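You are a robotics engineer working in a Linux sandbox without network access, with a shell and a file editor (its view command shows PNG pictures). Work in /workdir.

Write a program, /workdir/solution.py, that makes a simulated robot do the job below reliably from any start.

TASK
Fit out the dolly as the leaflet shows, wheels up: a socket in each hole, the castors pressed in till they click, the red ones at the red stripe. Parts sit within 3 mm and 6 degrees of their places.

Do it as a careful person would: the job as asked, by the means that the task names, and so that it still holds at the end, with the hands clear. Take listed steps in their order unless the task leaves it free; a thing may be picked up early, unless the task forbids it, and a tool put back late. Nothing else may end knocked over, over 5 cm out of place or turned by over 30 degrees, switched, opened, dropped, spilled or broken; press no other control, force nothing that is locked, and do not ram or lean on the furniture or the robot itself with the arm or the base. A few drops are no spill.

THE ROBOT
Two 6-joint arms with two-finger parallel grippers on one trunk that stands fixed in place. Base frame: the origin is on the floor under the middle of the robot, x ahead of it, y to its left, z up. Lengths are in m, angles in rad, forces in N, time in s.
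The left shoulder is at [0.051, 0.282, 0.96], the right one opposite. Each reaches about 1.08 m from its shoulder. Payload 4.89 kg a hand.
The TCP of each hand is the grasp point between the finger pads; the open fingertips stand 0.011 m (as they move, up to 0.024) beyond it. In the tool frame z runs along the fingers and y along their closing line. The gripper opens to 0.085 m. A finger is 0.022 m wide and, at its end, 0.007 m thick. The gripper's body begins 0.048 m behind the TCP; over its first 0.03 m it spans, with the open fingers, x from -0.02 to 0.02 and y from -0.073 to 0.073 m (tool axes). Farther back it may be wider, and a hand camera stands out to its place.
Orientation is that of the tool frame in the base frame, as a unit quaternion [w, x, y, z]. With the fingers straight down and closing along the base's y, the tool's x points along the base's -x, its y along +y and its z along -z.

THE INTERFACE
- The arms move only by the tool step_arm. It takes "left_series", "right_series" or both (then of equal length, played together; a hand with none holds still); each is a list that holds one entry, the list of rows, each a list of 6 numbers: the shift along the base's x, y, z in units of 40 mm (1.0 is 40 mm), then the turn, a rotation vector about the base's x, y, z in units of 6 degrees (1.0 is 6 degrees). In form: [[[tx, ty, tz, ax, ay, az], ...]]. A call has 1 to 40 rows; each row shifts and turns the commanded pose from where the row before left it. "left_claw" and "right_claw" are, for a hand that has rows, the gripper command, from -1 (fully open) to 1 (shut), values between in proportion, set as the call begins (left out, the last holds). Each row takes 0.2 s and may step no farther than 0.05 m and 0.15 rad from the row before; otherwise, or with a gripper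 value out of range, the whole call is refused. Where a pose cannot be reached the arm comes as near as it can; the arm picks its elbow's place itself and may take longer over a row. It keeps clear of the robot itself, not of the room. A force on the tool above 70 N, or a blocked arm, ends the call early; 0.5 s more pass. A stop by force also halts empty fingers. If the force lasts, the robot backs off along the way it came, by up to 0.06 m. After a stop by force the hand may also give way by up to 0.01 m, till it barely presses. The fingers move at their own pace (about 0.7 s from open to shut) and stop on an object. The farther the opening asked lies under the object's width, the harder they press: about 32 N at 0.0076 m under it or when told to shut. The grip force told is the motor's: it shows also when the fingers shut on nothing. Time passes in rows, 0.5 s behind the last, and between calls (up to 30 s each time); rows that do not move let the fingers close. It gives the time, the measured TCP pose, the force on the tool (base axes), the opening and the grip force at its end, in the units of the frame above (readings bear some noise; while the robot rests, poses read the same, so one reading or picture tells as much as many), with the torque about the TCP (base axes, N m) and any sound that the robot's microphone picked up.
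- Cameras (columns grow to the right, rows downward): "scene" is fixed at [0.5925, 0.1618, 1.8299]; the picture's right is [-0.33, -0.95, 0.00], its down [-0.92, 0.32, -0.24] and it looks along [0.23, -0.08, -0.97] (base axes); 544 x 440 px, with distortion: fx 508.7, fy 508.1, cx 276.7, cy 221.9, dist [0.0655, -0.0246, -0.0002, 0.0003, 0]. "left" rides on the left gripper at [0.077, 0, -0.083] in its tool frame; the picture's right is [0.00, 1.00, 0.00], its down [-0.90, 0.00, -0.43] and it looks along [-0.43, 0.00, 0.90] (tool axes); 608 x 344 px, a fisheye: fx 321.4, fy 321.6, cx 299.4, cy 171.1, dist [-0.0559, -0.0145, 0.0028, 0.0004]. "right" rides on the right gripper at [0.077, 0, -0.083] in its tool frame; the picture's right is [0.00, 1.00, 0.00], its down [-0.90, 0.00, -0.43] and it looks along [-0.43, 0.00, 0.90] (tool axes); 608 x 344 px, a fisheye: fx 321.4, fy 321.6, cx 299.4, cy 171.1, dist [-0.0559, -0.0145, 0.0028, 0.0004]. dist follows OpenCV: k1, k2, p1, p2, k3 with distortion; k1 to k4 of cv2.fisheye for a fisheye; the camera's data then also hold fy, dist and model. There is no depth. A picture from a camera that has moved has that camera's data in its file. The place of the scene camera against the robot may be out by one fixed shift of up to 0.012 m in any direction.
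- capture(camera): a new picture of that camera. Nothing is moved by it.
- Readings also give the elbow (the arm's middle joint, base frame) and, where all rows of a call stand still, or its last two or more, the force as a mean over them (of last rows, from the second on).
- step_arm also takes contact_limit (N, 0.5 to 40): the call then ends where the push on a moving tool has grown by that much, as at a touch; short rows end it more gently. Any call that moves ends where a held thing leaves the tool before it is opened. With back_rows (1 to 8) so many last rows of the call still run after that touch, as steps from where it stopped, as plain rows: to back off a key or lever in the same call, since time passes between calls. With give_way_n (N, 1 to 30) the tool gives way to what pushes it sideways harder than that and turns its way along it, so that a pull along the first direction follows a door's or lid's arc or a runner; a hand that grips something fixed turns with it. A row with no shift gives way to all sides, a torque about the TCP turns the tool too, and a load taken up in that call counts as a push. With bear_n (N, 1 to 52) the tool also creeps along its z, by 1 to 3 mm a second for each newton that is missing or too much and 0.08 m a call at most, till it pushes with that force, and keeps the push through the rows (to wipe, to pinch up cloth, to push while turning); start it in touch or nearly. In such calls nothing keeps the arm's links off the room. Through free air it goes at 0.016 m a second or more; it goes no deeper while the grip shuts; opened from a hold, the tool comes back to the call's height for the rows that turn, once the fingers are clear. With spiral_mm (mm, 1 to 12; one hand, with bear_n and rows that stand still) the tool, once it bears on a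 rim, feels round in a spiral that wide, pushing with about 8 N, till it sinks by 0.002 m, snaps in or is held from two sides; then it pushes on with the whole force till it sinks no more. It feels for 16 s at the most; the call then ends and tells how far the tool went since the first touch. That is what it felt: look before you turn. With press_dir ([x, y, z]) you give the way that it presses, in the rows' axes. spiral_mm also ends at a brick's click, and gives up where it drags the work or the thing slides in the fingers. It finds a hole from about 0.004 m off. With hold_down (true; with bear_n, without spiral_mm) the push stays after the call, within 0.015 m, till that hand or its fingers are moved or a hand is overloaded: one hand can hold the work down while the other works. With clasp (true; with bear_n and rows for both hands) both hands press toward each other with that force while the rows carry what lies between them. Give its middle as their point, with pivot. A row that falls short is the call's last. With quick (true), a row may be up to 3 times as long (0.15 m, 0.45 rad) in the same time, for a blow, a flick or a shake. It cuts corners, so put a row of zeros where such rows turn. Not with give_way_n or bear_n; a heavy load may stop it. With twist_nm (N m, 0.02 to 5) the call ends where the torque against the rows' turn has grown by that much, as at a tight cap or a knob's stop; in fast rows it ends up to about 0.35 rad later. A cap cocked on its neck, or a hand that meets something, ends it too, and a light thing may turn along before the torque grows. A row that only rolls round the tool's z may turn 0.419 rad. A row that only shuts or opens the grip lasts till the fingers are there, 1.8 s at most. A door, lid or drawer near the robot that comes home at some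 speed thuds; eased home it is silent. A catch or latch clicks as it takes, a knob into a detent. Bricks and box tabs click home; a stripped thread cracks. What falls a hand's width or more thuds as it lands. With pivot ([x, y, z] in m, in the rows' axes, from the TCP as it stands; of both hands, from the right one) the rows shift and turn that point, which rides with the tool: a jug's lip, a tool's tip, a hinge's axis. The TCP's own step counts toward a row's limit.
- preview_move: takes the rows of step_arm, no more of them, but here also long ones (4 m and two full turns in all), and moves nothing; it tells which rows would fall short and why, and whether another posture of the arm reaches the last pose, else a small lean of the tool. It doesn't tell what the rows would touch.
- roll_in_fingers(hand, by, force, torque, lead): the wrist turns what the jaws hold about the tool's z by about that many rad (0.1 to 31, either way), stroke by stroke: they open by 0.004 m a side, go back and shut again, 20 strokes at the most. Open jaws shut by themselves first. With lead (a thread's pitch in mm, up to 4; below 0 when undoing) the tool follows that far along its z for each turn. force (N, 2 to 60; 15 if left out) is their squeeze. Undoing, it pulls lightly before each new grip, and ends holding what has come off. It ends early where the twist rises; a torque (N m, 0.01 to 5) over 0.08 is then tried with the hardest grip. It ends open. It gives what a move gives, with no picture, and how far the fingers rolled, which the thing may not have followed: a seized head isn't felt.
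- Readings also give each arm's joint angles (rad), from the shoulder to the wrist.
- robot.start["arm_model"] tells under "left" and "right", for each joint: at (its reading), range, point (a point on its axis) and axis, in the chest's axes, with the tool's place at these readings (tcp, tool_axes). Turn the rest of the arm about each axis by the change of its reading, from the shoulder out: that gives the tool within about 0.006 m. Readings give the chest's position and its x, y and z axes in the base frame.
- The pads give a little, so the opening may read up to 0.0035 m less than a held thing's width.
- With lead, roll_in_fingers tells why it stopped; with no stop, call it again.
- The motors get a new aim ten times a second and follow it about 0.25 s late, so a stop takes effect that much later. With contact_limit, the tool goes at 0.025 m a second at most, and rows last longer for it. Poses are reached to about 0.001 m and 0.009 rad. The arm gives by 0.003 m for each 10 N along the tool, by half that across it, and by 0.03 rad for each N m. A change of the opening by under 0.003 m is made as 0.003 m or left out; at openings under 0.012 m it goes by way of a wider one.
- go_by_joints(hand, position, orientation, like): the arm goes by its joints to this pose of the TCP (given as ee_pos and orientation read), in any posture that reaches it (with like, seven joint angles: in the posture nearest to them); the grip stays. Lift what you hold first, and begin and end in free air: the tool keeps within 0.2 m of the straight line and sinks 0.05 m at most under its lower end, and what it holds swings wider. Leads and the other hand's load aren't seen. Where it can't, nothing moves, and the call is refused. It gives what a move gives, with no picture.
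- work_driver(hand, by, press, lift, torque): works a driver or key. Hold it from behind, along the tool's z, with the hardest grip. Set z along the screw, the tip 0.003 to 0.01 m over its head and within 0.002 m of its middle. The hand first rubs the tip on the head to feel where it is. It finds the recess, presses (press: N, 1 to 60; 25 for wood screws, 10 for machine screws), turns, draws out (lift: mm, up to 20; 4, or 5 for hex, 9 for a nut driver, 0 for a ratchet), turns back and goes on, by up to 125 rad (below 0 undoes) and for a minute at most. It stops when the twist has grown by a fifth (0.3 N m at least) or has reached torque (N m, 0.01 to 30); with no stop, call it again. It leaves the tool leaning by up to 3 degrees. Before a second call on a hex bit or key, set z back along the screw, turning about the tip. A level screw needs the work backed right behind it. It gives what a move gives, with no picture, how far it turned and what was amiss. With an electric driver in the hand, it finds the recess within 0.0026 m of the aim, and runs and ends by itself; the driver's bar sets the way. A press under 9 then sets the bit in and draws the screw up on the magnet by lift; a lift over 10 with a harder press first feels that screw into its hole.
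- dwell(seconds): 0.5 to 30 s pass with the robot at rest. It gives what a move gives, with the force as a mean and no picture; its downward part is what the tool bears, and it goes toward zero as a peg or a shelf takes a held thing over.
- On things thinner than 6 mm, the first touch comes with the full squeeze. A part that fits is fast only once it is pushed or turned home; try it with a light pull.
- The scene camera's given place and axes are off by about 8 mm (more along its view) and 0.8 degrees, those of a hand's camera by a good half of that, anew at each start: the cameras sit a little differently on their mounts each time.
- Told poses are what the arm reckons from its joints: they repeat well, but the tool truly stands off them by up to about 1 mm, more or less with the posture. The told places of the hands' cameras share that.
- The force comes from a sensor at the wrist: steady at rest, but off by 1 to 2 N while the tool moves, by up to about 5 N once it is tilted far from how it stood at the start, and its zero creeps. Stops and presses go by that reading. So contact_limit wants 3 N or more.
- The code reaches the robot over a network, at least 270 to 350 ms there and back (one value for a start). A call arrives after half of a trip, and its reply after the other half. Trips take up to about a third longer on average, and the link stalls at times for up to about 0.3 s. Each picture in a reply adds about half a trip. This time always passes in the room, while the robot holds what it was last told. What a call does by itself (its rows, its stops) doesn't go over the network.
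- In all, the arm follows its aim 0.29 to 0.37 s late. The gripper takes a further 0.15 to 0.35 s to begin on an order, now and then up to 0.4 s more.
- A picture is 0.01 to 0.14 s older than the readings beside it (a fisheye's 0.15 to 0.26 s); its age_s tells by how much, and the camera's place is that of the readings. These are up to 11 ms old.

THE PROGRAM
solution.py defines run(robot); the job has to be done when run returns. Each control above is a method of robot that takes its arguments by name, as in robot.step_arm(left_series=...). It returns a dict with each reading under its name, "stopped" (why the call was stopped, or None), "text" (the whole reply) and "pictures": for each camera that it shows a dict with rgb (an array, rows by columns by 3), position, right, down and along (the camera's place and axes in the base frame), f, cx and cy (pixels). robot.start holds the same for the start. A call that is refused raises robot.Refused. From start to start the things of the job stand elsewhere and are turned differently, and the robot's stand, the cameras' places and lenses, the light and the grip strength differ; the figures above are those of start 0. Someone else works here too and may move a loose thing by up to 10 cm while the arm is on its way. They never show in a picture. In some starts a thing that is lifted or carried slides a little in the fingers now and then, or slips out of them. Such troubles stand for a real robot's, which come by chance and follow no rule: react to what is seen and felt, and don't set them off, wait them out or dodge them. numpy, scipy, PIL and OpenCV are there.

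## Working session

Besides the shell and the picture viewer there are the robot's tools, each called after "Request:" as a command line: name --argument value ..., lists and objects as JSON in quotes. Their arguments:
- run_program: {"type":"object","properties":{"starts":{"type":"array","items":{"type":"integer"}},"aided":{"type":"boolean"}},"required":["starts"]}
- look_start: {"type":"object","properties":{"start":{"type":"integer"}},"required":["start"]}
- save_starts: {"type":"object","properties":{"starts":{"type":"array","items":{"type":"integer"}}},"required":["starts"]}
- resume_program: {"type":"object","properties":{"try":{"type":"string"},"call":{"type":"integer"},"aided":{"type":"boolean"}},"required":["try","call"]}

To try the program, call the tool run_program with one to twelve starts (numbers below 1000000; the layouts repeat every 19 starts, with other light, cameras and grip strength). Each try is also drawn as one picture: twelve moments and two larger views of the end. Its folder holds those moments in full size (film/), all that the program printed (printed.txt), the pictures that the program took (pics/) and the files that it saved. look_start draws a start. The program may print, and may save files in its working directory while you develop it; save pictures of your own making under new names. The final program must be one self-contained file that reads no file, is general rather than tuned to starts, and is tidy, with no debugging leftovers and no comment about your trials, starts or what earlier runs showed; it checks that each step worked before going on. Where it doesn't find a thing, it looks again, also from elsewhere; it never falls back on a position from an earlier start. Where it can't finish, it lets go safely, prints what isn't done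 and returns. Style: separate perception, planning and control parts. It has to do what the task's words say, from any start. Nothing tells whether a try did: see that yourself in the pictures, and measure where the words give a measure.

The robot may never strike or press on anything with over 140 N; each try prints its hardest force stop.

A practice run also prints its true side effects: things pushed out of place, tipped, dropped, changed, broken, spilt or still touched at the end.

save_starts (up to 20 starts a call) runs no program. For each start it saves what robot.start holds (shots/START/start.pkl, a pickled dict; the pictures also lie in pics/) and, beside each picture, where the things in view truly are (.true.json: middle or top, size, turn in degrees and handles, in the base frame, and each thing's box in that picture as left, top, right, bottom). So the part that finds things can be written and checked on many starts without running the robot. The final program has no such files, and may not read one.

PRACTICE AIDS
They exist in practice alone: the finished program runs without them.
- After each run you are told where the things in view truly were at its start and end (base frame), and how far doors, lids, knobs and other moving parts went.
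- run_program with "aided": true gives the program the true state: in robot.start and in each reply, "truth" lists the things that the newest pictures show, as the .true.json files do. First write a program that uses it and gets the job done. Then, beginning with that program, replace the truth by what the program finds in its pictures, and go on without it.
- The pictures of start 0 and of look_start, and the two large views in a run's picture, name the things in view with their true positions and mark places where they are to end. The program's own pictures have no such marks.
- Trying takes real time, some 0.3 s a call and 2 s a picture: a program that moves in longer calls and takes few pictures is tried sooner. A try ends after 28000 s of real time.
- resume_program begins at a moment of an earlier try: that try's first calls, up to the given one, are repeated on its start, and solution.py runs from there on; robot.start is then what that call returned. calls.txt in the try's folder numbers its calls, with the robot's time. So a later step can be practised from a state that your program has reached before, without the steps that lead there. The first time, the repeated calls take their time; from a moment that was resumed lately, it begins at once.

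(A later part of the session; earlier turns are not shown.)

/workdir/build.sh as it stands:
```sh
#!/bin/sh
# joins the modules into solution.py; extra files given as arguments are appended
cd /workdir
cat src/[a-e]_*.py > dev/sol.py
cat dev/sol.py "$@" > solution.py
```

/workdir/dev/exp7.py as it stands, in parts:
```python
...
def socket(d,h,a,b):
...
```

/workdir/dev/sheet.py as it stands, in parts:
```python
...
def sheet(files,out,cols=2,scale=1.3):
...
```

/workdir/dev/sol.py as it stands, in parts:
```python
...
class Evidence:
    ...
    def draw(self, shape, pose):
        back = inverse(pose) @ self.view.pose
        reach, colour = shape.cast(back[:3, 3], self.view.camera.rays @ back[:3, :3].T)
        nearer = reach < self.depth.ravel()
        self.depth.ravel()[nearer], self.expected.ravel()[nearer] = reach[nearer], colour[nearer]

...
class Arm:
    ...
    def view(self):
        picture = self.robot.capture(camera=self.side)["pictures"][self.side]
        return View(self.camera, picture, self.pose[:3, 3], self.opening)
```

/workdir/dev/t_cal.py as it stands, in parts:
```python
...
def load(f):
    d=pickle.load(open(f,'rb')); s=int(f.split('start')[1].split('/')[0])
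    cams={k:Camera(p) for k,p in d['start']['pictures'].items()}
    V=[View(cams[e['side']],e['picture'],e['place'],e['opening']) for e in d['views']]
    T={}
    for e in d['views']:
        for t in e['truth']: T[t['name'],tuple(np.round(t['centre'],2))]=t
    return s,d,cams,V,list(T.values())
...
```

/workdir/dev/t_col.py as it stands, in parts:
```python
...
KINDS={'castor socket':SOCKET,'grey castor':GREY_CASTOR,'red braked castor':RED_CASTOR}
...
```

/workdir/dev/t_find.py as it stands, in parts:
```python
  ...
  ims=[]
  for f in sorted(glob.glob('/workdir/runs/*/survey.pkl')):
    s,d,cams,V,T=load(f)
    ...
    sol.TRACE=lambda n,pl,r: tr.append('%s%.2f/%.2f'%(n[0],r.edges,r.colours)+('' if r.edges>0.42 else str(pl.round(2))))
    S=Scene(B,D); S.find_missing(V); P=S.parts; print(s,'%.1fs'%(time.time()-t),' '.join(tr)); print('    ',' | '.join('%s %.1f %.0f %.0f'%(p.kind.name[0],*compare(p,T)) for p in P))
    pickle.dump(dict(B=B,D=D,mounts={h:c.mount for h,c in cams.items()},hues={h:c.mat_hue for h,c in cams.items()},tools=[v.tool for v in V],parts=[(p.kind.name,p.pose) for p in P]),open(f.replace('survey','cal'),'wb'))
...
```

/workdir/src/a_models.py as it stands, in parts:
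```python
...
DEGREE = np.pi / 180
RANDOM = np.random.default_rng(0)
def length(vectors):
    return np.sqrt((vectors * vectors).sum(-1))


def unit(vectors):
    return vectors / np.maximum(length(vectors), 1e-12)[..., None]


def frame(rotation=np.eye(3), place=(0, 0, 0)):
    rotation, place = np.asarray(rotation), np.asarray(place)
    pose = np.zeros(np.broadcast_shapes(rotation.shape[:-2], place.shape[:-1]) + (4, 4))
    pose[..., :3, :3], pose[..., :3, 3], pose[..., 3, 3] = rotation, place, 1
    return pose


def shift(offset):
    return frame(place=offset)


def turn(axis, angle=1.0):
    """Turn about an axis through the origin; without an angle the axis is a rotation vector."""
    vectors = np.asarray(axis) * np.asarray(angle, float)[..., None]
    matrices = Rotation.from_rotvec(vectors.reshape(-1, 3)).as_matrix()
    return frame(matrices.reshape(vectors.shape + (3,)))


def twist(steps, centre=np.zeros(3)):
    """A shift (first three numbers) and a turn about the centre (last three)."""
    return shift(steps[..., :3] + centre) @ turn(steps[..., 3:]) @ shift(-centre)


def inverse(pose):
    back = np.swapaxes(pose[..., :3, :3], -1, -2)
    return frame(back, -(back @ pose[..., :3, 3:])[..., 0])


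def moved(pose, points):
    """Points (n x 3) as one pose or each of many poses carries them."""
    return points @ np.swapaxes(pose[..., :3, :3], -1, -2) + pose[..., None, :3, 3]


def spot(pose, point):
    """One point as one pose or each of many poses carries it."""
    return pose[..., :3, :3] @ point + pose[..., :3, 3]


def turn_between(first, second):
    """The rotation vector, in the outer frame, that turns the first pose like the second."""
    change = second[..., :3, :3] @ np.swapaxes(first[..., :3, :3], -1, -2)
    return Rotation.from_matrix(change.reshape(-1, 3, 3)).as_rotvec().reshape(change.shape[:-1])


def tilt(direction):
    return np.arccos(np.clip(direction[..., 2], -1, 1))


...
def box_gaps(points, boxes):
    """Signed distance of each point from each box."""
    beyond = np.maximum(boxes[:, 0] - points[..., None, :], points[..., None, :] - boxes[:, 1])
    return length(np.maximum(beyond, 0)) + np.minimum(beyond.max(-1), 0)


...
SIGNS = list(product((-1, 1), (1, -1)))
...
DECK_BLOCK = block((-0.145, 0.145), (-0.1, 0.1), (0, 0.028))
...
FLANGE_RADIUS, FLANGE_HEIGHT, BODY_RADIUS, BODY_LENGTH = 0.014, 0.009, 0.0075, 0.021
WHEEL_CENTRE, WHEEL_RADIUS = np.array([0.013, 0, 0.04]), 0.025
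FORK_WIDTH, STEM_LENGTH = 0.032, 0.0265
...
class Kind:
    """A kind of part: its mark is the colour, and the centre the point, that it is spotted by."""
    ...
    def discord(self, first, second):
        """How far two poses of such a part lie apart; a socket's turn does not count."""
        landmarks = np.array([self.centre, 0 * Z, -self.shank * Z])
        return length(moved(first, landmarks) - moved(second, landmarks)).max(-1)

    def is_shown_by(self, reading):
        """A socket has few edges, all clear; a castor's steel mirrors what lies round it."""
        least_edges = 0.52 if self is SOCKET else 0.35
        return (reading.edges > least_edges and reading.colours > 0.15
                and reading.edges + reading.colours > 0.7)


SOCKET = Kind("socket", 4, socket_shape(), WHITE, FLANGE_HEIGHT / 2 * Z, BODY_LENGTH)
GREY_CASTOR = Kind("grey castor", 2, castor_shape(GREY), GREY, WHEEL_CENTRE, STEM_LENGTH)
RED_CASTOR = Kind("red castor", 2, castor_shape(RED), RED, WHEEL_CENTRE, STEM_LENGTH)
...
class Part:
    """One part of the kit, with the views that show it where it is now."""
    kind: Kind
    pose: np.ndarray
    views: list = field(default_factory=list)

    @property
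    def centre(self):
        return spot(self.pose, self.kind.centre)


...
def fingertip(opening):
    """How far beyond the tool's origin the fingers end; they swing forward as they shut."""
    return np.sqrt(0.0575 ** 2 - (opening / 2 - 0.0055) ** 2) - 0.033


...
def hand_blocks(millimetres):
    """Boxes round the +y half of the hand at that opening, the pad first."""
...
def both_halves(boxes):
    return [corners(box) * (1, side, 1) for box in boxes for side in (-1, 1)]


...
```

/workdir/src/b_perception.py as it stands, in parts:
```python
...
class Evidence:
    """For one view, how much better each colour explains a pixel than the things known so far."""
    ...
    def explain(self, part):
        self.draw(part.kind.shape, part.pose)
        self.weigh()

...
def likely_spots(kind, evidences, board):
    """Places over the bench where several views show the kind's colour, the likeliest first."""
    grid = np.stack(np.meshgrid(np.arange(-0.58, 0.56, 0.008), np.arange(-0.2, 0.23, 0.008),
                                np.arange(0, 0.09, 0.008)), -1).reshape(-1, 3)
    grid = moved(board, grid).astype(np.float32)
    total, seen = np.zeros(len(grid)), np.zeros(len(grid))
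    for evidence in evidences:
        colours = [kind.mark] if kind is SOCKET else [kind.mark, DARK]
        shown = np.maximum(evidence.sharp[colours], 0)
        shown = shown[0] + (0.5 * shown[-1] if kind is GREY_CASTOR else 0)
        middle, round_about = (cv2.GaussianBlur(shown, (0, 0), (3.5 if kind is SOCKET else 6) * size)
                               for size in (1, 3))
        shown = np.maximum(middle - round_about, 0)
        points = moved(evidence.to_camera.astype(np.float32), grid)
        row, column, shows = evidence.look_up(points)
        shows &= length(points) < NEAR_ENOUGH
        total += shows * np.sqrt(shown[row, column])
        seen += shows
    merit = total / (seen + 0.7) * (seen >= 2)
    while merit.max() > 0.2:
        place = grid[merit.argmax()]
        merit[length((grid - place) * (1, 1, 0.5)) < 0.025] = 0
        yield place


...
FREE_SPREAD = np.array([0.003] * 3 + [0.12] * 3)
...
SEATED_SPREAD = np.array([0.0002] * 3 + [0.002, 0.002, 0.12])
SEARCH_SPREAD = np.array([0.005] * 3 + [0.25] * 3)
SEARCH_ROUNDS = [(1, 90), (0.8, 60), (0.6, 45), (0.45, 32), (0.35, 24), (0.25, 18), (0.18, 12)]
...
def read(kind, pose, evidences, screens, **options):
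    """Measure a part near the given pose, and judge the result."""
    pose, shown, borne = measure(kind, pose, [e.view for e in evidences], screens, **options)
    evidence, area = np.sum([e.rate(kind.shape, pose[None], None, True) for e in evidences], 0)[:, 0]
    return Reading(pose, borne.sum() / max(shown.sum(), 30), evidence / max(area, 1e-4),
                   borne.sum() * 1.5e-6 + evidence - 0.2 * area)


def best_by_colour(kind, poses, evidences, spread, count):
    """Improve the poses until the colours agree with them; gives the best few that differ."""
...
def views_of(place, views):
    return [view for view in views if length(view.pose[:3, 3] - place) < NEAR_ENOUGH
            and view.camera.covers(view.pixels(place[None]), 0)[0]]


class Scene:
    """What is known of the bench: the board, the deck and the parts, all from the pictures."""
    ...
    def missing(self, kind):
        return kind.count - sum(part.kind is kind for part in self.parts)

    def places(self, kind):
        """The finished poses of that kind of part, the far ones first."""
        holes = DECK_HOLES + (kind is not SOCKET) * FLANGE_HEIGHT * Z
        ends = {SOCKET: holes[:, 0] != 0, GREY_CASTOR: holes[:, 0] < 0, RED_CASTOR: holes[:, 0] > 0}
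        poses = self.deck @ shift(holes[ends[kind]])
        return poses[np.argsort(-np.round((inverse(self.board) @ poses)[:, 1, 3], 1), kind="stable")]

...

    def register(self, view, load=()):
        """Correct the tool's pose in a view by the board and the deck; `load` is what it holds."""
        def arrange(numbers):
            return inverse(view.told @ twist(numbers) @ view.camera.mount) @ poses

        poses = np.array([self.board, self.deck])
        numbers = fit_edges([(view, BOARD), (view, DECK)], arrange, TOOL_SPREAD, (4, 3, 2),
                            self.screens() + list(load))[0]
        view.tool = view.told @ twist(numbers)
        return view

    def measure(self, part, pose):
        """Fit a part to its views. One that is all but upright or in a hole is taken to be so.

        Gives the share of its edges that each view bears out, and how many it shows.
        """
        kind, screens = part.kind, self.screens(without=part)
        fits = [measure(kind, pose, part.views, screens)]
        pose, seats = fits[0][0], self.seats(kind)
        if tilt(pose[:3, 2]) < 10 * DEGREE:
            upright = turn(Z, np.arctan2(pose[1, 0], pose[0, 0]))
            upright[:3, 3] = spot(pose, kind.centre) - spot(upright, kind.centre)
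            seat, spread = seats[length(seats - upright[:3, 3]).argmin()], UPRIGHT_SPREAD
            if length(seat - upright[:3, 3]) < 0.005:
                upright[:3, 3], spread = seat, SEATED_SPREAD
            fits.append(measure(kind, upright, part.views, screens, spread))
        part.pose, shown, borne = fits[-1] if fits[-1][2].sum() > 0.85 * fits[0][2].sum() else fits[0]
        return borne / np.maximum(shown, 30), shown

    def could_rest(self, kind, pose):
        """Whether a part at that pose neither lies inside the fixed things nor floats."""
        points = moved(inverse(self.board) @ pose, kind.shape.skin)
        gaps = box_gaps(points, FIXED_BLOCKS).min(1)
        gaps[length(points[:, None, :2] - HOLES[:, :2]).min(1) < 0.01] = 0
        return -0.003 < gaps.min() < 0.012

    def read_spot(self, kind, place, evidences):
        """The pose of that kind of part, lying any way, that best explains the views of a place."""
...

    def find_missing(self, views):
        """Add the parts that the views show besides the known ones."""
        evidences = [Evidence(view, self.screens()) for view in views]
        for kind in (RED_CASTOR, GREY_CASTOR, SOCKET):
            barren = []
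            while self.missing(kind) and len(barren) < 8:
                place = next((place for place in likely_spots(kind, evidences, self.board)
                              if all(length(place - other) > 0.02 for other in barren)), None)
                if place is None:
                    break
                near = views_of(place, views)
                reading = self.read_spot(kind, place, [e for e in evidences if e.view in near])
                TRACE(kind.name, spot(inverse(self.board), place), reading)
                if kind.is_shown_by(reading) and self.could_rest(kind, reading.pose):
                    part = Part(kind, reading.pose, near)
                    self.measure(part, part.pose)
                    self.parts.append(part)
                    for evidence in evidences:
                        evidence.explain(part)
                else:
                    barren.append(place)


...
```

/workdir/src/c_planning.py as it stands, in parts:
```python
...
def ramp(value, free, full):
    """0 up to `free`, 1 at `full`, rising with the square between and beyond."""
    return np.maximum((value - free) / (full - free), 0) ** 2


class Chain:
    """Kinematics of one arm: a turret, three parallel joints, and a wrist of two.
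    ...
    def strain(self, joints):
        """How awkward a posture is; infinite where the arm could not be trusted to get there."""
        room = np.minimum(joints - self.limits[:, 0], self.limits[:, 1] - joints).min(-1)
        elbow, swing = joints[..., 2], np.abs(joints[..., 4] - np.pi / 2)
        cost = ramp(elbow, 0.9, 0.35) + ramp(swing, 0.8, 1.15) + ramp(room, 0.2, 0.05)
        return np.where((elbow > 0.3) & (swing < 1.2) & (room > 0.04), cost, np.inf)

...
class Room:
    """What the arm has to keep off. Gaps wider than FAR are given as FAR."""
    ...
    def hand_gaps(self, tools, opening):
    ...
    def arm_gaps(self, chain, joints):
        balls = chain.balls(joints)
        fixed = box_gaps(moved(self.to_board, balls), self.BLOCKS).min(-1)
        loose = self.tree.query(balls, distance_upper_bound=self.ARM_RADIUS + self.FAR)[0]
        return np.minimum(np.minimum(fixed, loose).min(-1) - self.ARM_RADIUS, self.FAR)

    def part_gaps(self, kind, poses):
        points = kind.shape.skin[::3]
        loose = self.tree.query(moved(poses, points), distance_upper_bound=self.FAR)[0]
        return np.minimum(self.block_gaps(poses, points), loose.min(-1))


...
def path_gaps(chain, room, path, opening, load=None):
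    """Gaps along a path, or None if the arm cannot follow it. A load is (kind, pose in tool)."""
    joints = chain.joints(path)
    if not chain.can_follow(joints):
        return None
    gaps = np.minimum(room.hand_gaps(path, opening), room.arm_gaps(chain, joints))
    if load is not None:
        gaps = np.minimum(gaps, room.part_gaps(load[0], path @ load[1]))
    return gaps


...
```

View /workdir/v/a.png

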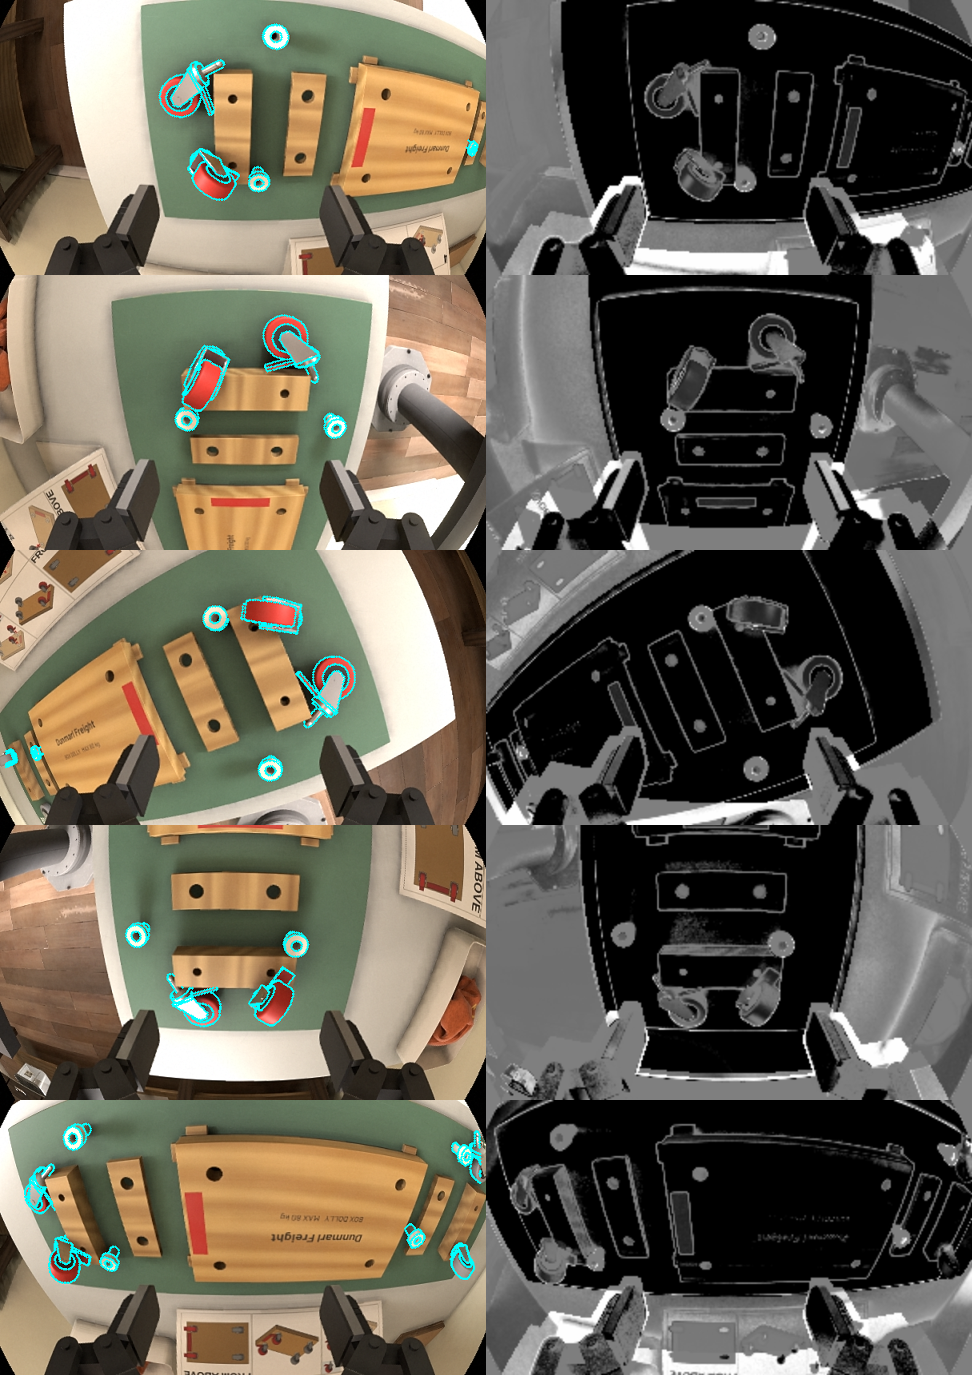

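```bash
cd /workdir && python - <<'EOF'
p='src/b_perception.py'; s=open(p).read()
s=s.replace("while merit.max() > 0.2:","while merit.max() > 0.13:")
a=s.index('    def find_missing(self, views):')
s=s[:a]+'''    def update(self, views):
        """Keep the known parts that the views bear out or do not show, and find the others."""
        screens = self.screens()
        doubted = [part for part in self.parts
                   if len(views_of(part.centre, views)) > 1 and not self.is_covered(part)]
        self.parts = [part for part in self.parts if part not in doubted]
        evidences = [Evidence(view, self.screens()) for view in views]

        def showing(place):
            near = views_of(place, views)
            return [evidence for evidence in evidences if evidence.view in near]

        def accept(kind, reading):
            if not (kind.is_shown_by(reading) and self.could_rest(kind, reading.pose)):
                return False
            part = Part(kind, reading.pose, views_of(spot(reading.pose, kind.centre), views))
            self.measure(part)
            self.parts.append(part)
            for evidence in evidences:
                evidence.explain(part)
            return True

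        for part in doubted:
            reading = read(part.kind, part.pose, showing(part.centre), screens)
            TRACE("again " + part.kind.name, spot(inverse(self.board), part.centre), reading)
            if part.kind.discord(reading.pose, part.pose) < 0.004:
                accept(part.kind, reading)
        for kind in (RED_CASTOR, GREY_CASTOR, SOCKET):
            barren = []
            while self.missing(kind) and len(barren) < 6:
                place = next((place for place in likely_spots(kind, evidences, self.board)
                              if all(length(place - other) > 0.02 for other in barren)), None)
                if place is None:
                    break
                reading = self.read_spot(kind, place, showing(place))
                TRACE(kind.name, spot(inverse(self.board), place), reading)
                if not accept(kind, reading):
                    barren.append(place)

    def confirm(self, part, view):
        """Whether a new view shows the part where it was; if so, it helps to measure it."""
        screens = self.screens(without=part)
        reading = read(part.kind, part.pose, [Evidence(view, screens)], screens,
                       spread=FREE_SPREAD / 10, reaches=(6, 3, 2))
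        TRACE("confirm " + part.kind.name, part.kind.discord(reading.pose, part.pose) * 1000, reading)
        if part.kind.discord(reading.pose, part.pose) > 0.005 or not part.kind.is_shown_by(reading, 0.7):
            return False
        part.views.append(view)
        self.measure(part)
        return True

    def find_held(self, load, view):
        """The pose in the tool's frame of the part between the fingers, or None if it is unclear."""
        kind, screens = load.kind, self.screens()
        evidences = [Evidence(view, screens)]

        def read_near(pose, spread):
            axes = frame((inverse(pose) @ view.tool)[:3, :3])
            return read(kind, pose, evidences, screens, spread=spread, axes=axes, reaches=(9, 5, 3, 2))

        best = read_near(view.tool @ load.pose, HELD_SPREAD)
        TRACE("held " + kind.name, kind.discord(best.pose, view.tool @ load.pose) * 1000, best)
        if not kind.is_shown_by(best, 0.9) or kind.discord(best.pose, view.tool @ load.pose) > 0.003:
            slides = RANDOM.normal(size=(4000, 6)) * (0.01, 0, 0.01, 0, 0.6, 0)
            poses = view.tool @ twist(slides, load.centre) @ load.pose
            others = [read_near(pose, 3 * HELD_SPREAD)
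                      for pose in best_by_colour(kind, poses, evidences, SEARCH_SPREAD / 3, 4)]
            best = max([best] + others, key=lambda reading: reading.merit)
            TRACE("slid " + kind.name, kind.discord(best.pose, view.tool @ load.pose) * 1000, best)
        return inverse(view.tool) @ best.pose if kind.is_shown_by(best, 0.7) else None


def TRACE(*a): pass
'''
s=s.replace('''    def measure(self, part, pose):
        """Fit a part to its views. One that is all but upright or in a hole is taken to be so.

        Gives the share of its edges that each view bears out, and how many it shows.
        """
        kind, screens = part.kind, self.screens(without=part)
        fits = [measure(kind, pose, part.views, screens)]
''','''    def is_covered(self, socket):
        top = spot(socket.pose, FLANGE_HEIGHT * Z)
        return any(length(part.pose[:3, 3] - top) < 0.004 for part in self.parts)

    def measure(self, part):
        """Fit a part to its views. One that is all but upright or in a hole is taken to be so."""
        kind, screens = part.kind, self.screens(without=part)
        fits = [measure(kind, part.pose, part.views, screens)]
''').replace('''        part.pose, shown, borne = fits[-1] if fits[-1][2].sum() > 0.85 * fits[0][2].sum() else fits[0]
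        return borne / np.maximum(shown, 30), shown
''','''        part.pose = fits[-1 if fits[-1][2].sum() > 0.85 * fits[0][2].sum() else 0][0]
''')
s=s.replace('''SEARCH_SPREAD = ''','''HELD_SPREAD = np.array([0.0004, 0.0002, 0.0004, 0.005, 0.02, 0.005])
SEARCH_SPREAD = ''',1)
s=s.replace('''    def register(self, view, load=()):
        """Correct the tool's pose in a view by the board and the deck; `load` is what it holds."""''','''    def register(self, view, load=None):
        """Correct the tool's pose in a view by the board and the deck; `load` is what it holds."""''').replace('''                            self.screens() + list(load))[0]''','''                            self.screens() + held)[0]''').replace('''        poses = np.array([self.board, self.deck])
''','''        poses = np.array([self.board, self.deck])
        held = [] if load is None else [(load.kind.shape, view.told @ load.pose)]
''')
open(p,'w').write(s)

p='src/a_models.py'; s=open(p).read()
a=s.index('    def is_shown_by'); b=s.index('SOCKET = Kind(')
s=s[:a]+'''    def is_shown_by(self, reading, strictness=1.0):
        """A socket has few edges, all clear; a castor's steel mirrors what lies round it."""
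        edges, colours = reading.edges / strictness, reading.colours / strictness
        return edges > (0.52 if self is SOCKET else 0.35) and colours > 0.15 and edges + colours > 0.7


'''+s[b:]
s=s.replace('''    """One part of the kit, with the views that show it where it is now."""''','''    """One part of the kit and the views that show it there. In a hand, its pose is the tool's view."""''')
s=s.replace('''    """One part of the kit and the views that show it there. In a hand, its pose is the tool's view."""''','''    """One part of the kit, with the views that show it. A held part is posed in the tool's frame."""''')
open(p,'w').write(s)

p='src/c_planning.py'; s=open(p).read()
s=s.replace('''"""Gaps along a path, or None if the arm cannot follow it. A load is (kind, pose in tool)."""''','''"""Gaps along a path, or None if the arm cannot follow it."""''').replace("room.part_gaps(load[0], path @ load[1])","room.part_gaps(load.kind, path @ load.pose)")
s+='''

PLAY = 0.011  # how much wider than a part the fingers open
BACK_OFF, LIFT = 0.07, 0.045


@dataclass
class Grasps:
    """Ways to hold a part: the tool's poses in its frame, the widths held, and what each costs."""
    tools: np.ndarray
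    widths: np.ndarray
    costs: np.ndarray


def pinch(centre, closing, width, lean, roll, depth):
    """The tool's pose with the fingertips `depth` beyond the centre; unleant it points down."""
    across = np.cross(closing, -Z)
    axes = frame(np.array([unit(across), closing, np.cross(unit(across), closing)]).T, centre)
    return axes @ turn(Y, lean * DEGREE) @ turn(Z, roll * DEGREE) @ shift((depth - fingertip(width)) * Z)


def socket_pinches():
    for lean, depth in product(range(-90, 91, 10), (0, 0.002, 0.005, 0.008)):
        cost = 0.5 * (depth < 0.002) + ramp(abs(lean), 0, 60)
        yield pinch(SOCKET.centre, Y, 2 * FLANGE_RADIUS, lean, 0, depth), 2 * FLANGE_RADIUS, cost
    for lean, depth in product(range(90, 271, 15), (0.002, 0.005)):
        yield pinch(-0.012 * Z, Y, 2 * BODY_RADIUS, lean, 0, depth), 2 * BODY_RADIUS, 1.0


def castor_pinches():
    for slant, lean, roll, depth in product((0, -20, 20, -40, 40), range(-90, 91, 15), (0, 180),
                                            (0.004, 0.009, 0.015)):
        closing = turn(Y, slant * DEGREE)[:3, 0]
        cost = ramp(abs(slant), 0, 45) + ramp(-depth, -0.015, -0.001) * np.cos(lean * DEGREE)
        yield pinch(WHEEL_CENTRE, closing, 2 * WHEEL_RADIUS, lean, roll, depth), 2 * WHEEL_RADIUS, cost
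    for lean, roll, depth in product(range(-120, 121, 15), (0, 180), (0.006, 0.012, 0.018)):
        cost = 0.3 + ramp(-depth, -0.018, -0.002)
        yield pinch(WHEEL_CENTRE, Y, FORK_WIDTH, lean, roll, depth), FORK_WIDTH, cost


@lru_cache(maxsize=None)
def grasps_for(kind):
    """The pinches in which only the pads touch the part."""
    def fits(tool, width, _):
        points = moved(inverse(tool), kind.shape.skin)
        points[:, 1] = np.abs(points[:, 1])
        shut = box_gaps(points, hand_blocks(round(width * 1000))).min(0)
        coming = box_gaps(points + np.array([0, 0.02])[:, None, None] * Z,
                          hand_blocks(round((width + PLAY) * 1000)))
        return shut[0] > -0.0005 and shut[1:].min() > 0.003 and coming.min() > 0.003

    pinches = socket_pinches() if kind is SOCKET else castor_pinches()
    return Grasps(*map(np.array, zip(*(pinch for pinch in pinches if fits(*pinch)))))


@dataclass(eq=False)
class Station:
    """Where a part is taken or left: its pose, and whether it stands in a hole there."""
    kind: Kind
    pose: np.ndarray
    in_hole: bool = False
    drop: float = 0.0  # from how high the part may be let go, to keep the fingers off the ground
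    pressed: bool = False

    @property
    def poses(self):
        """All the poses that are as good: a socket may be turned about its axis."""
        return self.pose @ turn(Z, np.arange(0, 360, 15 if self.kind is SOCKET else 360) * DEGREE)

    def stances(self, chains, room, grasps, least_gap=0.0012):
        """For each arm and grasp: what it costs to hold the part here, and the tool's best pose."""
        poses = self.poses
        tools = (poses @ grasps.tools[:, None]).reshape(-1, 4, 4)
        widths = np.repeat(grasps.widths, len(poses))
        costs = np.full((len(chains), len(tools)), np.inf)
        for width in np.unique(widths):
            chosen = np.nonzero((widths == width) & (tools[:, 2, 2] < -0.1))[0]
            rises = self.rises(tools[chosen], width)
            tools[chosen, 2, 3] += rises
            chosen, rises = chosen[rises <= self.drop], rises[rises <= self.drop]
            costs[:, chosen] = 80 * rises + stance_costs(chains, room, tools[chosen], width, least_gap)
        costs += ramp(tilt(-tools[:, :3, 2]), 0.35, 0.95 if self.pressed else 1.5)
        costs = costs.reshape(len(chains), -1, len(poses))
        best = costs.argmin(-1) + np.arange(costs.shape[1]) * len(poses)
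        return costs.min(-1), tools[best]

    def rises(self, tools, width):
        if not self.drop:
            return np.zeros(len(tools))
        lowest = moved(tools, np.concatenate(both_halves(hand_blocks(round(width * 1000)))))
        ground = self.pose[2, 3] if self.in_hole else moved(self.pose, self.kind.shape.skin)[:, 2].min()
        return np.maximum(ground + 0.0025 - lowest[..., 2].min(1), 0)


def stance_costs(chains, room, tools, width, least_gap):
    """For each arm and pose: the cost of coming in open, shutting and lifting, or the reverse."""
    back, up = shift(-BACK_OFF * Z), shift(LIFT * Z)
    joints = [chain.joints(np.array([tools, tools @ back, up @ tools])) for chain in chains]
    costs = np.array([chain.strain(angles).max(0) for chain, angles in zip(chains, joints)])
    gaps = np.where(np.isfinite(costs).any(0), Room.FAR, -1)
    checks = [(tools, width + PLAY), (tools, width), (shift(0.02 * Z) @ tools, width),
              (up @ tools, width), (tools @ shift(-0.025 * Z), width + PLAY), (tools @ back, width + PLAY)]
    for poses, opening in checks:
        left = gaps > least_gap
        if left.any():
            gaps[left] = np.minimum(gaps[left], room.hand_gaps(poses[left], opening))
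    for cost, chain, angles in zip(costs, chains, joints):
        left = (gaps > least_gap) & np.isfinite(cost)
        left[left] = room.arm_gaps(chain, angles[:2, left]).min(0) > 0.005
        cost[~left] = np.inf
    return costs + ramp(-gaps, -0.008, -0.0015)


def lying_stations(kind, room):
    """The part on its side, turned every way, on the deck and on free spots of the mat."""
    slope = np.arctan2(BODY_LENGTH, FLANGE_RADIUS - BODY_RADIUS) if kind is SOCKET else np.pi / 2
    for ground in [(0, 0, DECK_BLOCK[1, 2])] + [(0.385 * x, 0.08 * y, 0) for x, y in SIGNS]:
        for side, angle in product((1,) if kind is SOCKET else (1, -1), range(0, 360, 45)):
            pose = turn(Z, angle * DEGREE) @ turn(X, side * slope) @ shift(-kind.shape.middle)
            pose = room.board @ shift(ground - moved(pose, kind.shape.skin)[:, 2].min() * Z) @ pose
            if room.part_gaps(kind, (shift(0.012 * Z) @ pose)[None])[0] > 0.01:
                yield Station(kind, pose, drop=0.004)


def standing_stations(kind, room, seats):
    """A castor standing, turned every way, in each of those holes that is free."""
    for seat, angle in product(seats, range(0, 360, 30)):
        pose = frame((room.board @ turn(Z, angle * DEGREE))[:3, :3], seat)
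        if room.part_gaps(kind, (shift((kind.shank + 0.008) * Z) @ pose)[None])[0] > 0.005:
            yield Station(kind, pose, in_hole=True)


class Route:
    """The cheapest way to bring a part to one of the goals, by way of the stops where need be."""

    REGRASP_COST = 1.0

    def __init__(self, chains, room, part, goals, stops=(), shunned=()):
        self.part, self.goals, self.stations = part, goals, [*goals, *stops]
        grasps = grasps_for(part.kind)
        costs = np.array([station.stances(chains, room, grasps)[0] + 1.0 * (not station.in_hole)
                          for station in self.stations])
        self.remaining = np.r_[np.zeros(len(goals)), np.full(len(stops), np.inf)]
        for _ in range(3):
            onward = (costs + self.remaining[:, None, None]).min(0) + grasps.costs
            self.remaining[len(goals):] = (costs + onward).min((1, 2))[len(goals):] + self.REGRASP_COST
        totals, tools = Station(part.kind, part.pose).stances(chains, room, grasps)
        for failed in shunned:
            totals += 2 * np.exp(-(length(turn_between(tools, failed)) / 0.4) ** 2
                                 - (length(tools[..., :3, 3] - failed[:3, 3]) / 0.03) ** 2)
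        totals += onward
        self.arm, grasp = np.unravel_index(totals.argmin(), totals.shape)
        self.cost, self.width = totals.min(), grasps.widths[grasp]
        self.grasp = inverse(part.pose) @ tools[self.arm, grasp]

    def destinations(self, chain, room, load, opening):
        """Stations, best first, to which the part can go as it is really held, with the tool's pose."""
        grasps = Grasps(inverse(load.pose)[None], np.array([opening]), np.zeros(1))
        options = []
        for station, remaining in zip(self.stations, self.remaining):
            if np.isfinite(remaining):
                costs, tools = station.stances([chain], room, grasps, least_gap=-0.0005)
                options.append((costs[0, 0] + remaining + 1.0 * (not station.in_hole), station, tools[0, 0]))
        return [option[1:] for option in sorted(options, key=lambda option: option[0])
                if np.isfinite(option[0])]
'''
open(p,'w').write(s)
EOF
sed -i 's/S.find_missing(V)/S.update(V)/' dev/t_find.py
./build.sh && cd dev && cat > t_plan.py <<'EOF'
from t_col import *
K={k.name:k for k in KINDS.values()}
for k in K.values(): print(k.name,len(grasps_for(k).tools),np.unique(grasps_for(k).widths,return_counts=True))
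for f in sorted(glob.glob('/workdir/runs/*/survey.pkl')):
    s,d,cams,V,T=load(f); c=pickle.load(open(f.replace('survey','cal'),'rb'))
    if sys.argv[1:] and str(s) not in sys.argv[1:]: continue
    S=Scene(c['B'],c['D']); S.parts=[Part(K[n],p) for n,p in c['parts']]
    chains=[Chain(d,h) for h in ('left','right')]; done=[]; out=[]; t=time.time()
    for kind in (SOCKET,GREY_CASTOR,RED_CASTOR):
        for pose in S.places(kind):
            for hop in range(3):
                goal=Station(kind,pose,True,0.011*(kind is SOCKET),kind is not SOCKET)
                R=[]
                for p in S.parts:
                    if p.kind is kind and p not in done:
                        room=Room(S.board,[q for q in S.parts if q is not p])
                        stops=[] if kind is SOCKET else list(standing_stations(kind,room,[pose[:3,3]]))
                        R.append((Route(chains,room,p,[goal],stops),room))
                r,room=min(R,key=lambda r:r[0].cost+5*length(r[0].part.centre-pose[:3,3]))
                if not np.isfinite(r.cost): out.append('NONE'); done.append(r.part); r.part.pose=pose; break
                st,tool=r.destinations(chains[r.arm],room,Part(kind,inverse(r.grasp)),r.width)[0]
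                out.append('%s%s c%.1f w%d l%d>%d%s'%(kind.name[0],'LR'[r.arm],r.cost,r.width*1000,tilt(-(r.part.pose@r.grasp)[:3,2])/DEGREE,tilt(-tool[:3,2])/DEGREE,'' if st is goal else '*'))
                r.part.pose=st.pose
                if st is goal: done.append(r.part); break
    print(s%19,'%.0fs'%(time.time()-t),' | '.join(out))
EOF
python t_plan.py
```

```text
socket 90 (array([0.01, 0.03]), array([14, 76]))
grey castor 384 (array([0.03, 0.05]), array([ 90, 294]))
red castor 232 (array([0.03, 0.05]), array([ 78, 154]))Traceback (most recent call last):
  File "/workdir/dev/t_plan.py", line 8, in <module>
    chains=[Chain(d,h) for h in ('left','right')]; done=[]; out=[]; t=time.time()
            ~~~~~^^^^^
  File "/workdir/dev/sol.py", line 962, in __init__
    model = start["arm_model"][side]
            ~~~~~^^^^^^^^^^^^^
KeyError: 'arm_model'
```

```bash
cd /workdir/dev && sed -i "s/Chain(d,h)/Chain(d['start'],h)/" t_plan.py && python t_plan.py
```

```text
socket 90 (array([0.01, 0.03]), array([14, 76]))
grey castor 384 (array([0.03, 0.05]), array([ 90, 294]))
red castor 232 (array([0.03, 0.05]), array([ 78, 154]))
0 32s sL c0.9 w28 l10>10 | sR c1.2 w28 l20>19 | sL c0.7 w28 l0>0 | sR c0.7 w28 l0>0 | gL c0.0 w50 l14>15 | gL c1.9 w50 l15>74* | gL c0.0 w50 l0>0 | rR c3.0 w50 l46>44* | rL c1.0 w50 l45>45 | rR c1.8 w50 l30>59* | rR c0.0 w50 l0>0
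1 22s sL c1.5 w28 l30>29 | sR c1.2 w28 l20>19 | sL c0.8 w28 l0>0 | sR c0.7 w28 l0>0 | NONE | NONE | rR c3.5 w50 l30>59* | rR c1.6 w32 l29>29* | rR c0.2 w50 l29>29 | NONE
2 30s sL c0.9 w28 l10>9 | sR c1.1 w28 l19>19 | sL c0.7 w28 l0>0 | sR c0.7 w28 l0>0 | gL c0.0 w50 l14>14 | gL c3.7 w50 l29>78* | gL c0.0 w50 l0>0 | rR c3.1 w50 l30>60* | rR c0.9 w32 l29>30 | rR c2.7 w50 l45>48* | rR c0.0 w50 l0>0
4 31s sL c0.8 w28 l0>0 | sR c0.9 w28 l10>9 | sL c0.7 w28 l0>0 | sR c0.7 w28 l0>0 | NONE | NONE | NONE | NONE
6 35s sL c0.9 w28 l10>10 | sR c0.9 w28 l10>10 | sL c0.7 w28 l0>0 | sR c0.7 w28 l0>0 | gL c2.4 w50 l30>61* | gL c0.4 w32 l14>15 | gL c1.9 w50 l16>74* | gL c0.0 w50 l0>0 | rR c2.2 w50 l31>59* | rR c0.3 w32 l14>14 | NONE
8 35s sL c0.8 w28 l0>0 | sR c0.9 w28 l10>10 | sL c0.7 w28 l0>0 | sR c0.7 w28 l0>0 | gL c0.0 w50 l14>15 | NONE | rR c0.5 w50 l17>24 | rL c2.2 w50 l45>48* | rR c0.0 w50 l0>0
11 35s sL c0.9 w28 l10>10 | sR c0.8 w28 l0>0 | sL c0.7 w28 l0>0 | sR c0.7 w28 l0>0 | NONE | NONE | rR c0.0 w50 l23>15 | rR c2.9 w50 l45>48* | rR c0.0 w50 l14>14
12 32s sL c0.9 w28 l9>9 | sR c0.8 w28 l0>0 | sL c0.7 w28 l0>0 | sR c0.9 w28 l10>10 | gL c0.0 w50 l14>14 | gL c2.8 w50 l21>75* | gL c0.0 w50 l0>0 | NONE | NONE
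14 35s sL c0.8 w28 l0>0 | sR c0.9 w28 l10>10 | sL c0.7 w28 l0>0 | sR c0.7 w28 l0>0 | gL c2.0 w50 l31>59* | gL c0.2 w50 l0>0 | gL c3.2 w32 l36>60* | gL c0.0 w50 l14>14 | rR c1.4 w50 l45>45 | rR c1.7 w50 l30>59* | rR c0.0 w50 l0>0
15 23s sL c1.0 w28 l10>10 | sR c1.3 w28 l20>20 | sL c0.7 w28 l0>0 | sL c1.9 w28 l31>40 | gL c0.1 w50 l14>15 | gL c2.0 w50 l16>74* | gL c0.0 w50 l0>0 | NONE | NONE
16 39s sL c0.8 w28 l0>0 | sR c0.9 w28 l9>9 | sL c0.7 w28 l0>0 | sR c0.7 w28 l0>0 | gL c0.0 w50 l14>14 | gL c1.8 w50 l30>59* | gL c0.0 w50 l14>15 | rR c0.3 w50 l12>14 | rR c1.8 w50 l30>59* | rR c0.0 w50 l0>0
```

```bash
cd /workdir/dev && cat > t_why.py <<'EOF'
from t_col import *
K={k.name:k for k in KINDS.values()}
for f in sorted(glob.glob('/workdir/runs/*/survey.pkl')):
    s,d,cams,V,T=load(f); c=pickle.load(open(f.replace('survey','cal'),'rb'))
    if sys.argv[1:] and str(s%19) not in sys.argv[1:]: continue
    S=Scene(c['B'],c['D']); S.parts=[Part(K[n],p) for n,p in c['parts'][:4]]
    chains=[Chain(d['start'],h) for h in ('left','right')]
    for p in S.parts:
        room=Room(S.board,[q for q in S.parts if q is not p]); G=grasps_for(p.kind)
        cost,tools=Station(p.kind,p.pose).stances(chains,room,G); ok=np.isfinite(cost).any(0)
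        lean=np.round(tilt(-G.tools[:,:3,2])/DEGREE).astype(int)
        T0=p.pose@G.tools; kin=np.array([np.isfinite(ch.strain(ch.joints(T0))) for ch in chains]).any(0)&(T0[:,2,2]<-.1)
        L=inverse(S.board)@p.pose
        print(s%19,p.kind.name,(L[:3,3]*1000).round(),'z',L[:3,2].round(1),'kin',sorted(set(lean[kin].tolist())),'ok',ok.sum(),sorted(set(lean[ok].tolist())))
        for pose in S.places(p.kind):
            cs=np.array([st.stances(chains,room,G)[0] for st in standing_stations(p.kind,room,[pose[:3,3]])]).min(0)
            print('      place leans',sorted(set(lean[np.isfinite(cs).any(0)].tolist())),'both',np.isfinite(cs+cost).sum())
EOF
python t_why.py 1 4 12
```

```text
1 red castor [418. -75.  16.] z [-1. -0. -0.] kin [25, 30, 36, 45, 48, 60, 62, 75, 76, 90] ok 32 [45, 48, 60, 62, 75, 76, 90]
      place leans [15, 20, 25, 30, 36, 45, 48, 60, 62] both 16
      place leans [0, 15, 20, 25, 30, 36, 45, 48, 60, 62, 75, 76] both 24
1 red castor [358.   6.  17.] z [ 0.7  0.7 -0. ] kin [90] ok 8 [90]
      place leans [15, 20, 25, 30, 36, 45, 48, 60, 62] both 0
      place leans [0, 15, 20, 25, 30, 36, 45, 48, 60, 62, 75, 76] both 0
1 grey castor [-291. -130.   16.] z [-0.7  0.8 -0. ] kin [36, 42, 45, 48, 57, 60, 62, 67, 75, 76, 79, 90] ok 4 [90]
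      place leans [15, 20, 25, 30, 36, 40, 42, 45, 48, 57, 60, 62, 67] both 0
      place leans [0, 15, 20, 25, 30, 36, 40, 42, 45, 48, 57, 60, 62, 67, 75, 76, 79] both 0
1 grey castor [-363.  -52.   17.] z [ 0.1  1.  -0. ] kin [75, 76, 79, 90] ok 0 []
      place leans [15, 20, 25, 30, 36, 40, 42, 45, 48, 57, 60, 62, 67] both 0
      place leans [0, 15, 20, 25, 30, 36, 40, 42, 45, 48, 57, 60, 62, 67, 75, 76, 79] both 0
4 red castor [ 339. -127.   16.] z [-0.7  0.7 -0. ] kin [30, 36, 45, 48, 60, 62, 75, 76, 90] ok 4 [90]
      place leans [0, 15, 20, 25, 30, 36, 45, 48, 60, 62] both 0
      place leans [0, 15, 20, 25, 30, 36, 45, 48, 60, 62, 75, 76] both 0
4 red castor [357.  62.  17.] z [ 0.3  0.9 -0. ] kin [76, 90] ok 8 [90]
      place leans [0, 15, 20, 25, 30, 36, 45, 48, 60, 62] both 0
      place leans [0, 15, 20, 25, 30, 36, 45, 48, 60, 62, 75, 76] both 0
4 grey castor [-269.  -88.   17.] z [-1.  -0.1 -0. ] kin [15, 25, 30, 36, 42, 45, 48, 57, 60, 62, 67, 75, 76, 79, 90] ok 0 []
      place leans [0, 15, 20, 25, 30, 36, 40, 42, 45, 48, 57, 60, 62, 67] both 0
      place leans [0, 15, 20, 25, 30, 36, 40, 42, 45, 48, 57, 60, 62, 67, 75, 76, 79] both 0
4 grey castor [-360.   -6.   16.] z [ 0.3  1.  -0. ] kin [62, 67, 75, 76, 79, 90] ok 0 []
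      place leans [0, 15, 20, 25, 30, 36, 40, 42, 45, 48, 57, 60, 62, 67] both 0
      place leans [0, 15, 20, 25, 30, 36, 40, 42, 45, 48, 57, 60, 62, 67, 75, 76, 79] both 0
12 red castor [329.  98.  15.] z [-0.7  0.7  0. ] kin [90] ok 0 []
      place leans [0, 15, 20, 25, 30, 36, 45, 48, 60, 62] both 0
      place leans [0, 15, 20, 25, 30, 36, 45, 48, 60, 62, 75, 76] both 0
12 red castor [407.   2.  16.] z [-0.8  0.6 -0. ] kin [25, 36, 45, 48, 60, 62, 75, 76, 90] ok 4 [90]
      place leans [0, 15, 20, 25, 30, 36, 45, 48, 60, 62] both 0
      place leans [0, 15, 20, 25, 30, 36, 45, 48, 60, 62, 75, 76] both 0
12 grey castor [-257.  -48.   19.] z [-0.1 -1.  -0.1] kin [15, 25, 30, 36, 42, 45, 48, 57, 60, 62, 67, 75, 76, 79, 90, 105] ok 10 [67, 76, 79, 90]
      place leans [0, 15, 20, 25, 30, 36, 40, 42, 45, 48, 57, 60, 62, 67] both 3
      place leans [0, 15, 20, 25, 30, 36, 40, 42, 45, 48, 57, 60, 62, 67, 75, 76, 79] both 9
12 grey castor [-310.   40.   30.] z [-0.  0.  1.] kin [0, 15, 20, 25, 30, 36, 40, 42, 45, 48, 57, 60, 62, 67, 75, 76, 79] ok 125 [0, 15, 20, 25, 30, 36, 40, 42, 45, 48, 57, 60, 62, 67]
      place leans [0, 15, 20, 25, 30, 36, 40, 42, 45, 48, 57, 60, 62, 67] both 149
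      place leans [0, 15, 20, 25, 30, 36, 40, 42, 45, 48, 57, 60, 62, 67, 75, 76, 79] both 149
```

```bash
cd /workdir && python - <<'EOF'
p='src/c_planning.py'; s=open(p).read()
s=s.replace("PLAY = 0.011  # how much wider than a part the fingers open","PLAY = 0.006  # how much wider than a part the fingers open at the least")
s=s.replace("product((0, -20, 20, -40, 40), range(-90, 91, 15), (0, 180),","product(range(-60, 61, 15), range(-90, 91, 15), (0, 180),")
s=s.replace("cost = ramp(abs(slant), 0, 45) +","cost = ramp(abs(slant), 0, 65) +")
s=s.replace("(tools[:, 2, 2] < -0.1)","(tools[:, 2, 2] < 0.1)")
s=s.replace("coming.min() > 0.003","coming.min() > 0.002")
s=s.replace("return costs + ramp(-gaps, -0.008, -0.0015)","return costs + ramp(-gaps, -0.009, -0.0015)")
open(p,'w').write(s)
EOF
./build.sh; cd dev; python t_why.py 1 4 12 | cut -c1-230 | grep -v place; python -m cProfile -s tottime t_plan.py 57 | head -24 | cut -c1-200
```

```text
1 red castor [418. -75.  16.] z [-1. -0. -0.] kin [21, 30, 33, 41, 45, 47, 52, 60, 61, 75, 76, 90] ok 46 [45, 47, 52, 60, 61, 75, 76, 90]
1 red castor [358.   6.  17.] z [ 0.7  0.7 -0. ] kin [90] ok 12 [90]
1 grey castor [-291. -130.   16.] z [-0.7  0.8 -0. ] kin [33, 41, 45, 47, 52, 60, 61, 64, 69, 75, 76, 77, 79, 83, 90] ok 4 [90]
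1 grey castor [-363.  -52.   17.] z [ 0.1  1.  -0. ] kin [75, 76, 77, 79, 83, 90] ok 10 [83, 90]
4 red castor [ 339. -127.   16.] z [-0.7  0.7 -0. ] kin [30, 33, 45, 47, 52, 60, 61, 75, 76, 90] ok 0 []
4 red castor [357.  62.  17.] z [ 0.3  0.9 -0. ] kin [76, 90] ok 10 [90]
4 grey castor [-269.  -88.   17.] z [-1.  -0.1 -0. ] kin [15, 21, 30, 33, 41, 45, 47, 52, 60, 61, 64, 69, 75, 76, 77, 79, 83, 90] ok 13 [61, 64, 69, 76, 83, 90]
4 grey castor [-360.   -6.   16.] z [ 0.3  1.  -0. ] kin [61, 69, 75, 76, 77, 79, 83, 90] ok 0 []
12 red castor [329.  98.  15.] z [-0.7  0.7  0. ] kin [76, 90] ok 0 []
12 red castor [407.   2.  16.] z [-0.8  0.6 -0. ] kin [33, 45, 47, 60, 61, 75, 76, 90] ok 20 [61, 75, 76, 90]
12 grey castor [-257.  -48.   19.] z [-0.1 -1.  -0.1] kin [15, 21, 30, 33, 41, 45, 47, 52, 60, 61, 64, 69, 75, 76, 77, 79, 83, 90, 105] ok 19 [69, 76, 77, 79, 83, 90]
12 grey castor [-310.   40.   30.] z [-0.  0.  1.] kin [0, 15, 21, 30, 33, 41, 45, 47, 52, 60, 61, 64, 69, 75, 76, 77, 79, 83] ok 167 [0, 15, 21, 30, 33, 41, 45, 47, 52, 60, 61, 64, 69]
socket 98 (array([0.01, 0.03]), array([22, 76]))
grey castor 546 (array([0.03, 0.05]), array([ 90, 456]))
red castor 326 (array([0.03, 0.05]), array([ 78, 248]))
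0 40s sL c0.9 w28 l10>10 | sR c1.3 w28 l20>19 | sL c0.8 w28 l0>0 | sR c0.8 w28 l0>0 | gL c0.0 w50 l14>15 | gL c1.9 w50 l15>74* | gL c0.0 w50 l0>0 | rR c2.9 w50 l46>46* | rL c0.9 w50 l46>46 | rR c1.8 w
         1583891 function calls (1569189 primitive calls) in 43.199 seconds

   Ordered by: internal time

   ncalls  tottime  percall  cumtime  percall filename:lineno(function)
    60399   22.629    0.000   22.629    0.000 {method 'reduce' of 'numpy.ufunc' objects}
     8119    7.962    0.001   23.342    0.003 sol.py:106(box_gaps)
     1946    4.821    0.002   37.923    0.019 sol.py:1041(hand_gaps)
     6713    3.699    0.001    3.715    0.001 sol.py:66(moved)
     2388    0.694    0.000    0.694    0.000 {method 'nonzero' of 'numpy.ndarray' objects}
    16292    0.666    0.000    5.087    0.000 sol.py:30(length)
    11370    0.194    0.000    0.335    0.000 sol.py:49(turn)
      391    0.128    0.000   39.826    0.102 sol.py:1225(stance_costs)
     7464    0.112    0.000    0.112    0.000 sol.py:71(spot)
    27598    0.112    0.000    0.167    0.000 sol.py:102(corners)
    23979    0.111    0.000    0.229    0.000 sol.py:38(frame)
      687    0.111    0.000    0.306    0.000 sol.py:970(joints)
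     1946    0.108    0.000    0.108    0.000 {method 'at' of 'numpy.ufunc' objects}
      687    0.107    0.000    1.380    0.002 sol.py:1053(arm_gaps)
     2066    0.089    0.000   11.910    0.006 sol.py:1034(block_gaps)
```

```bash
cd /workdir/dev && cat > t_top.py <<'EOF'
from t_col import *
ims=[]
for lay in sys.argv[1:]:
  for f in sorted(glob.glob('/workdir/runs/*/survey.pkl')):
    s=int(f.split('start')[1].split('/')[0])
    if str(s%19)!=lay: continue
    s,d,cams,V,T=load(f); ims+=[draw(V[1],[],1.3)[:,130:660],draw(V[6],[],1.3)[:,130:660]]
sheet(ims,'/workdir/v/a.png',3,1)
EOF
python t_top.py 4 12 15
```

```text
(no output)
```

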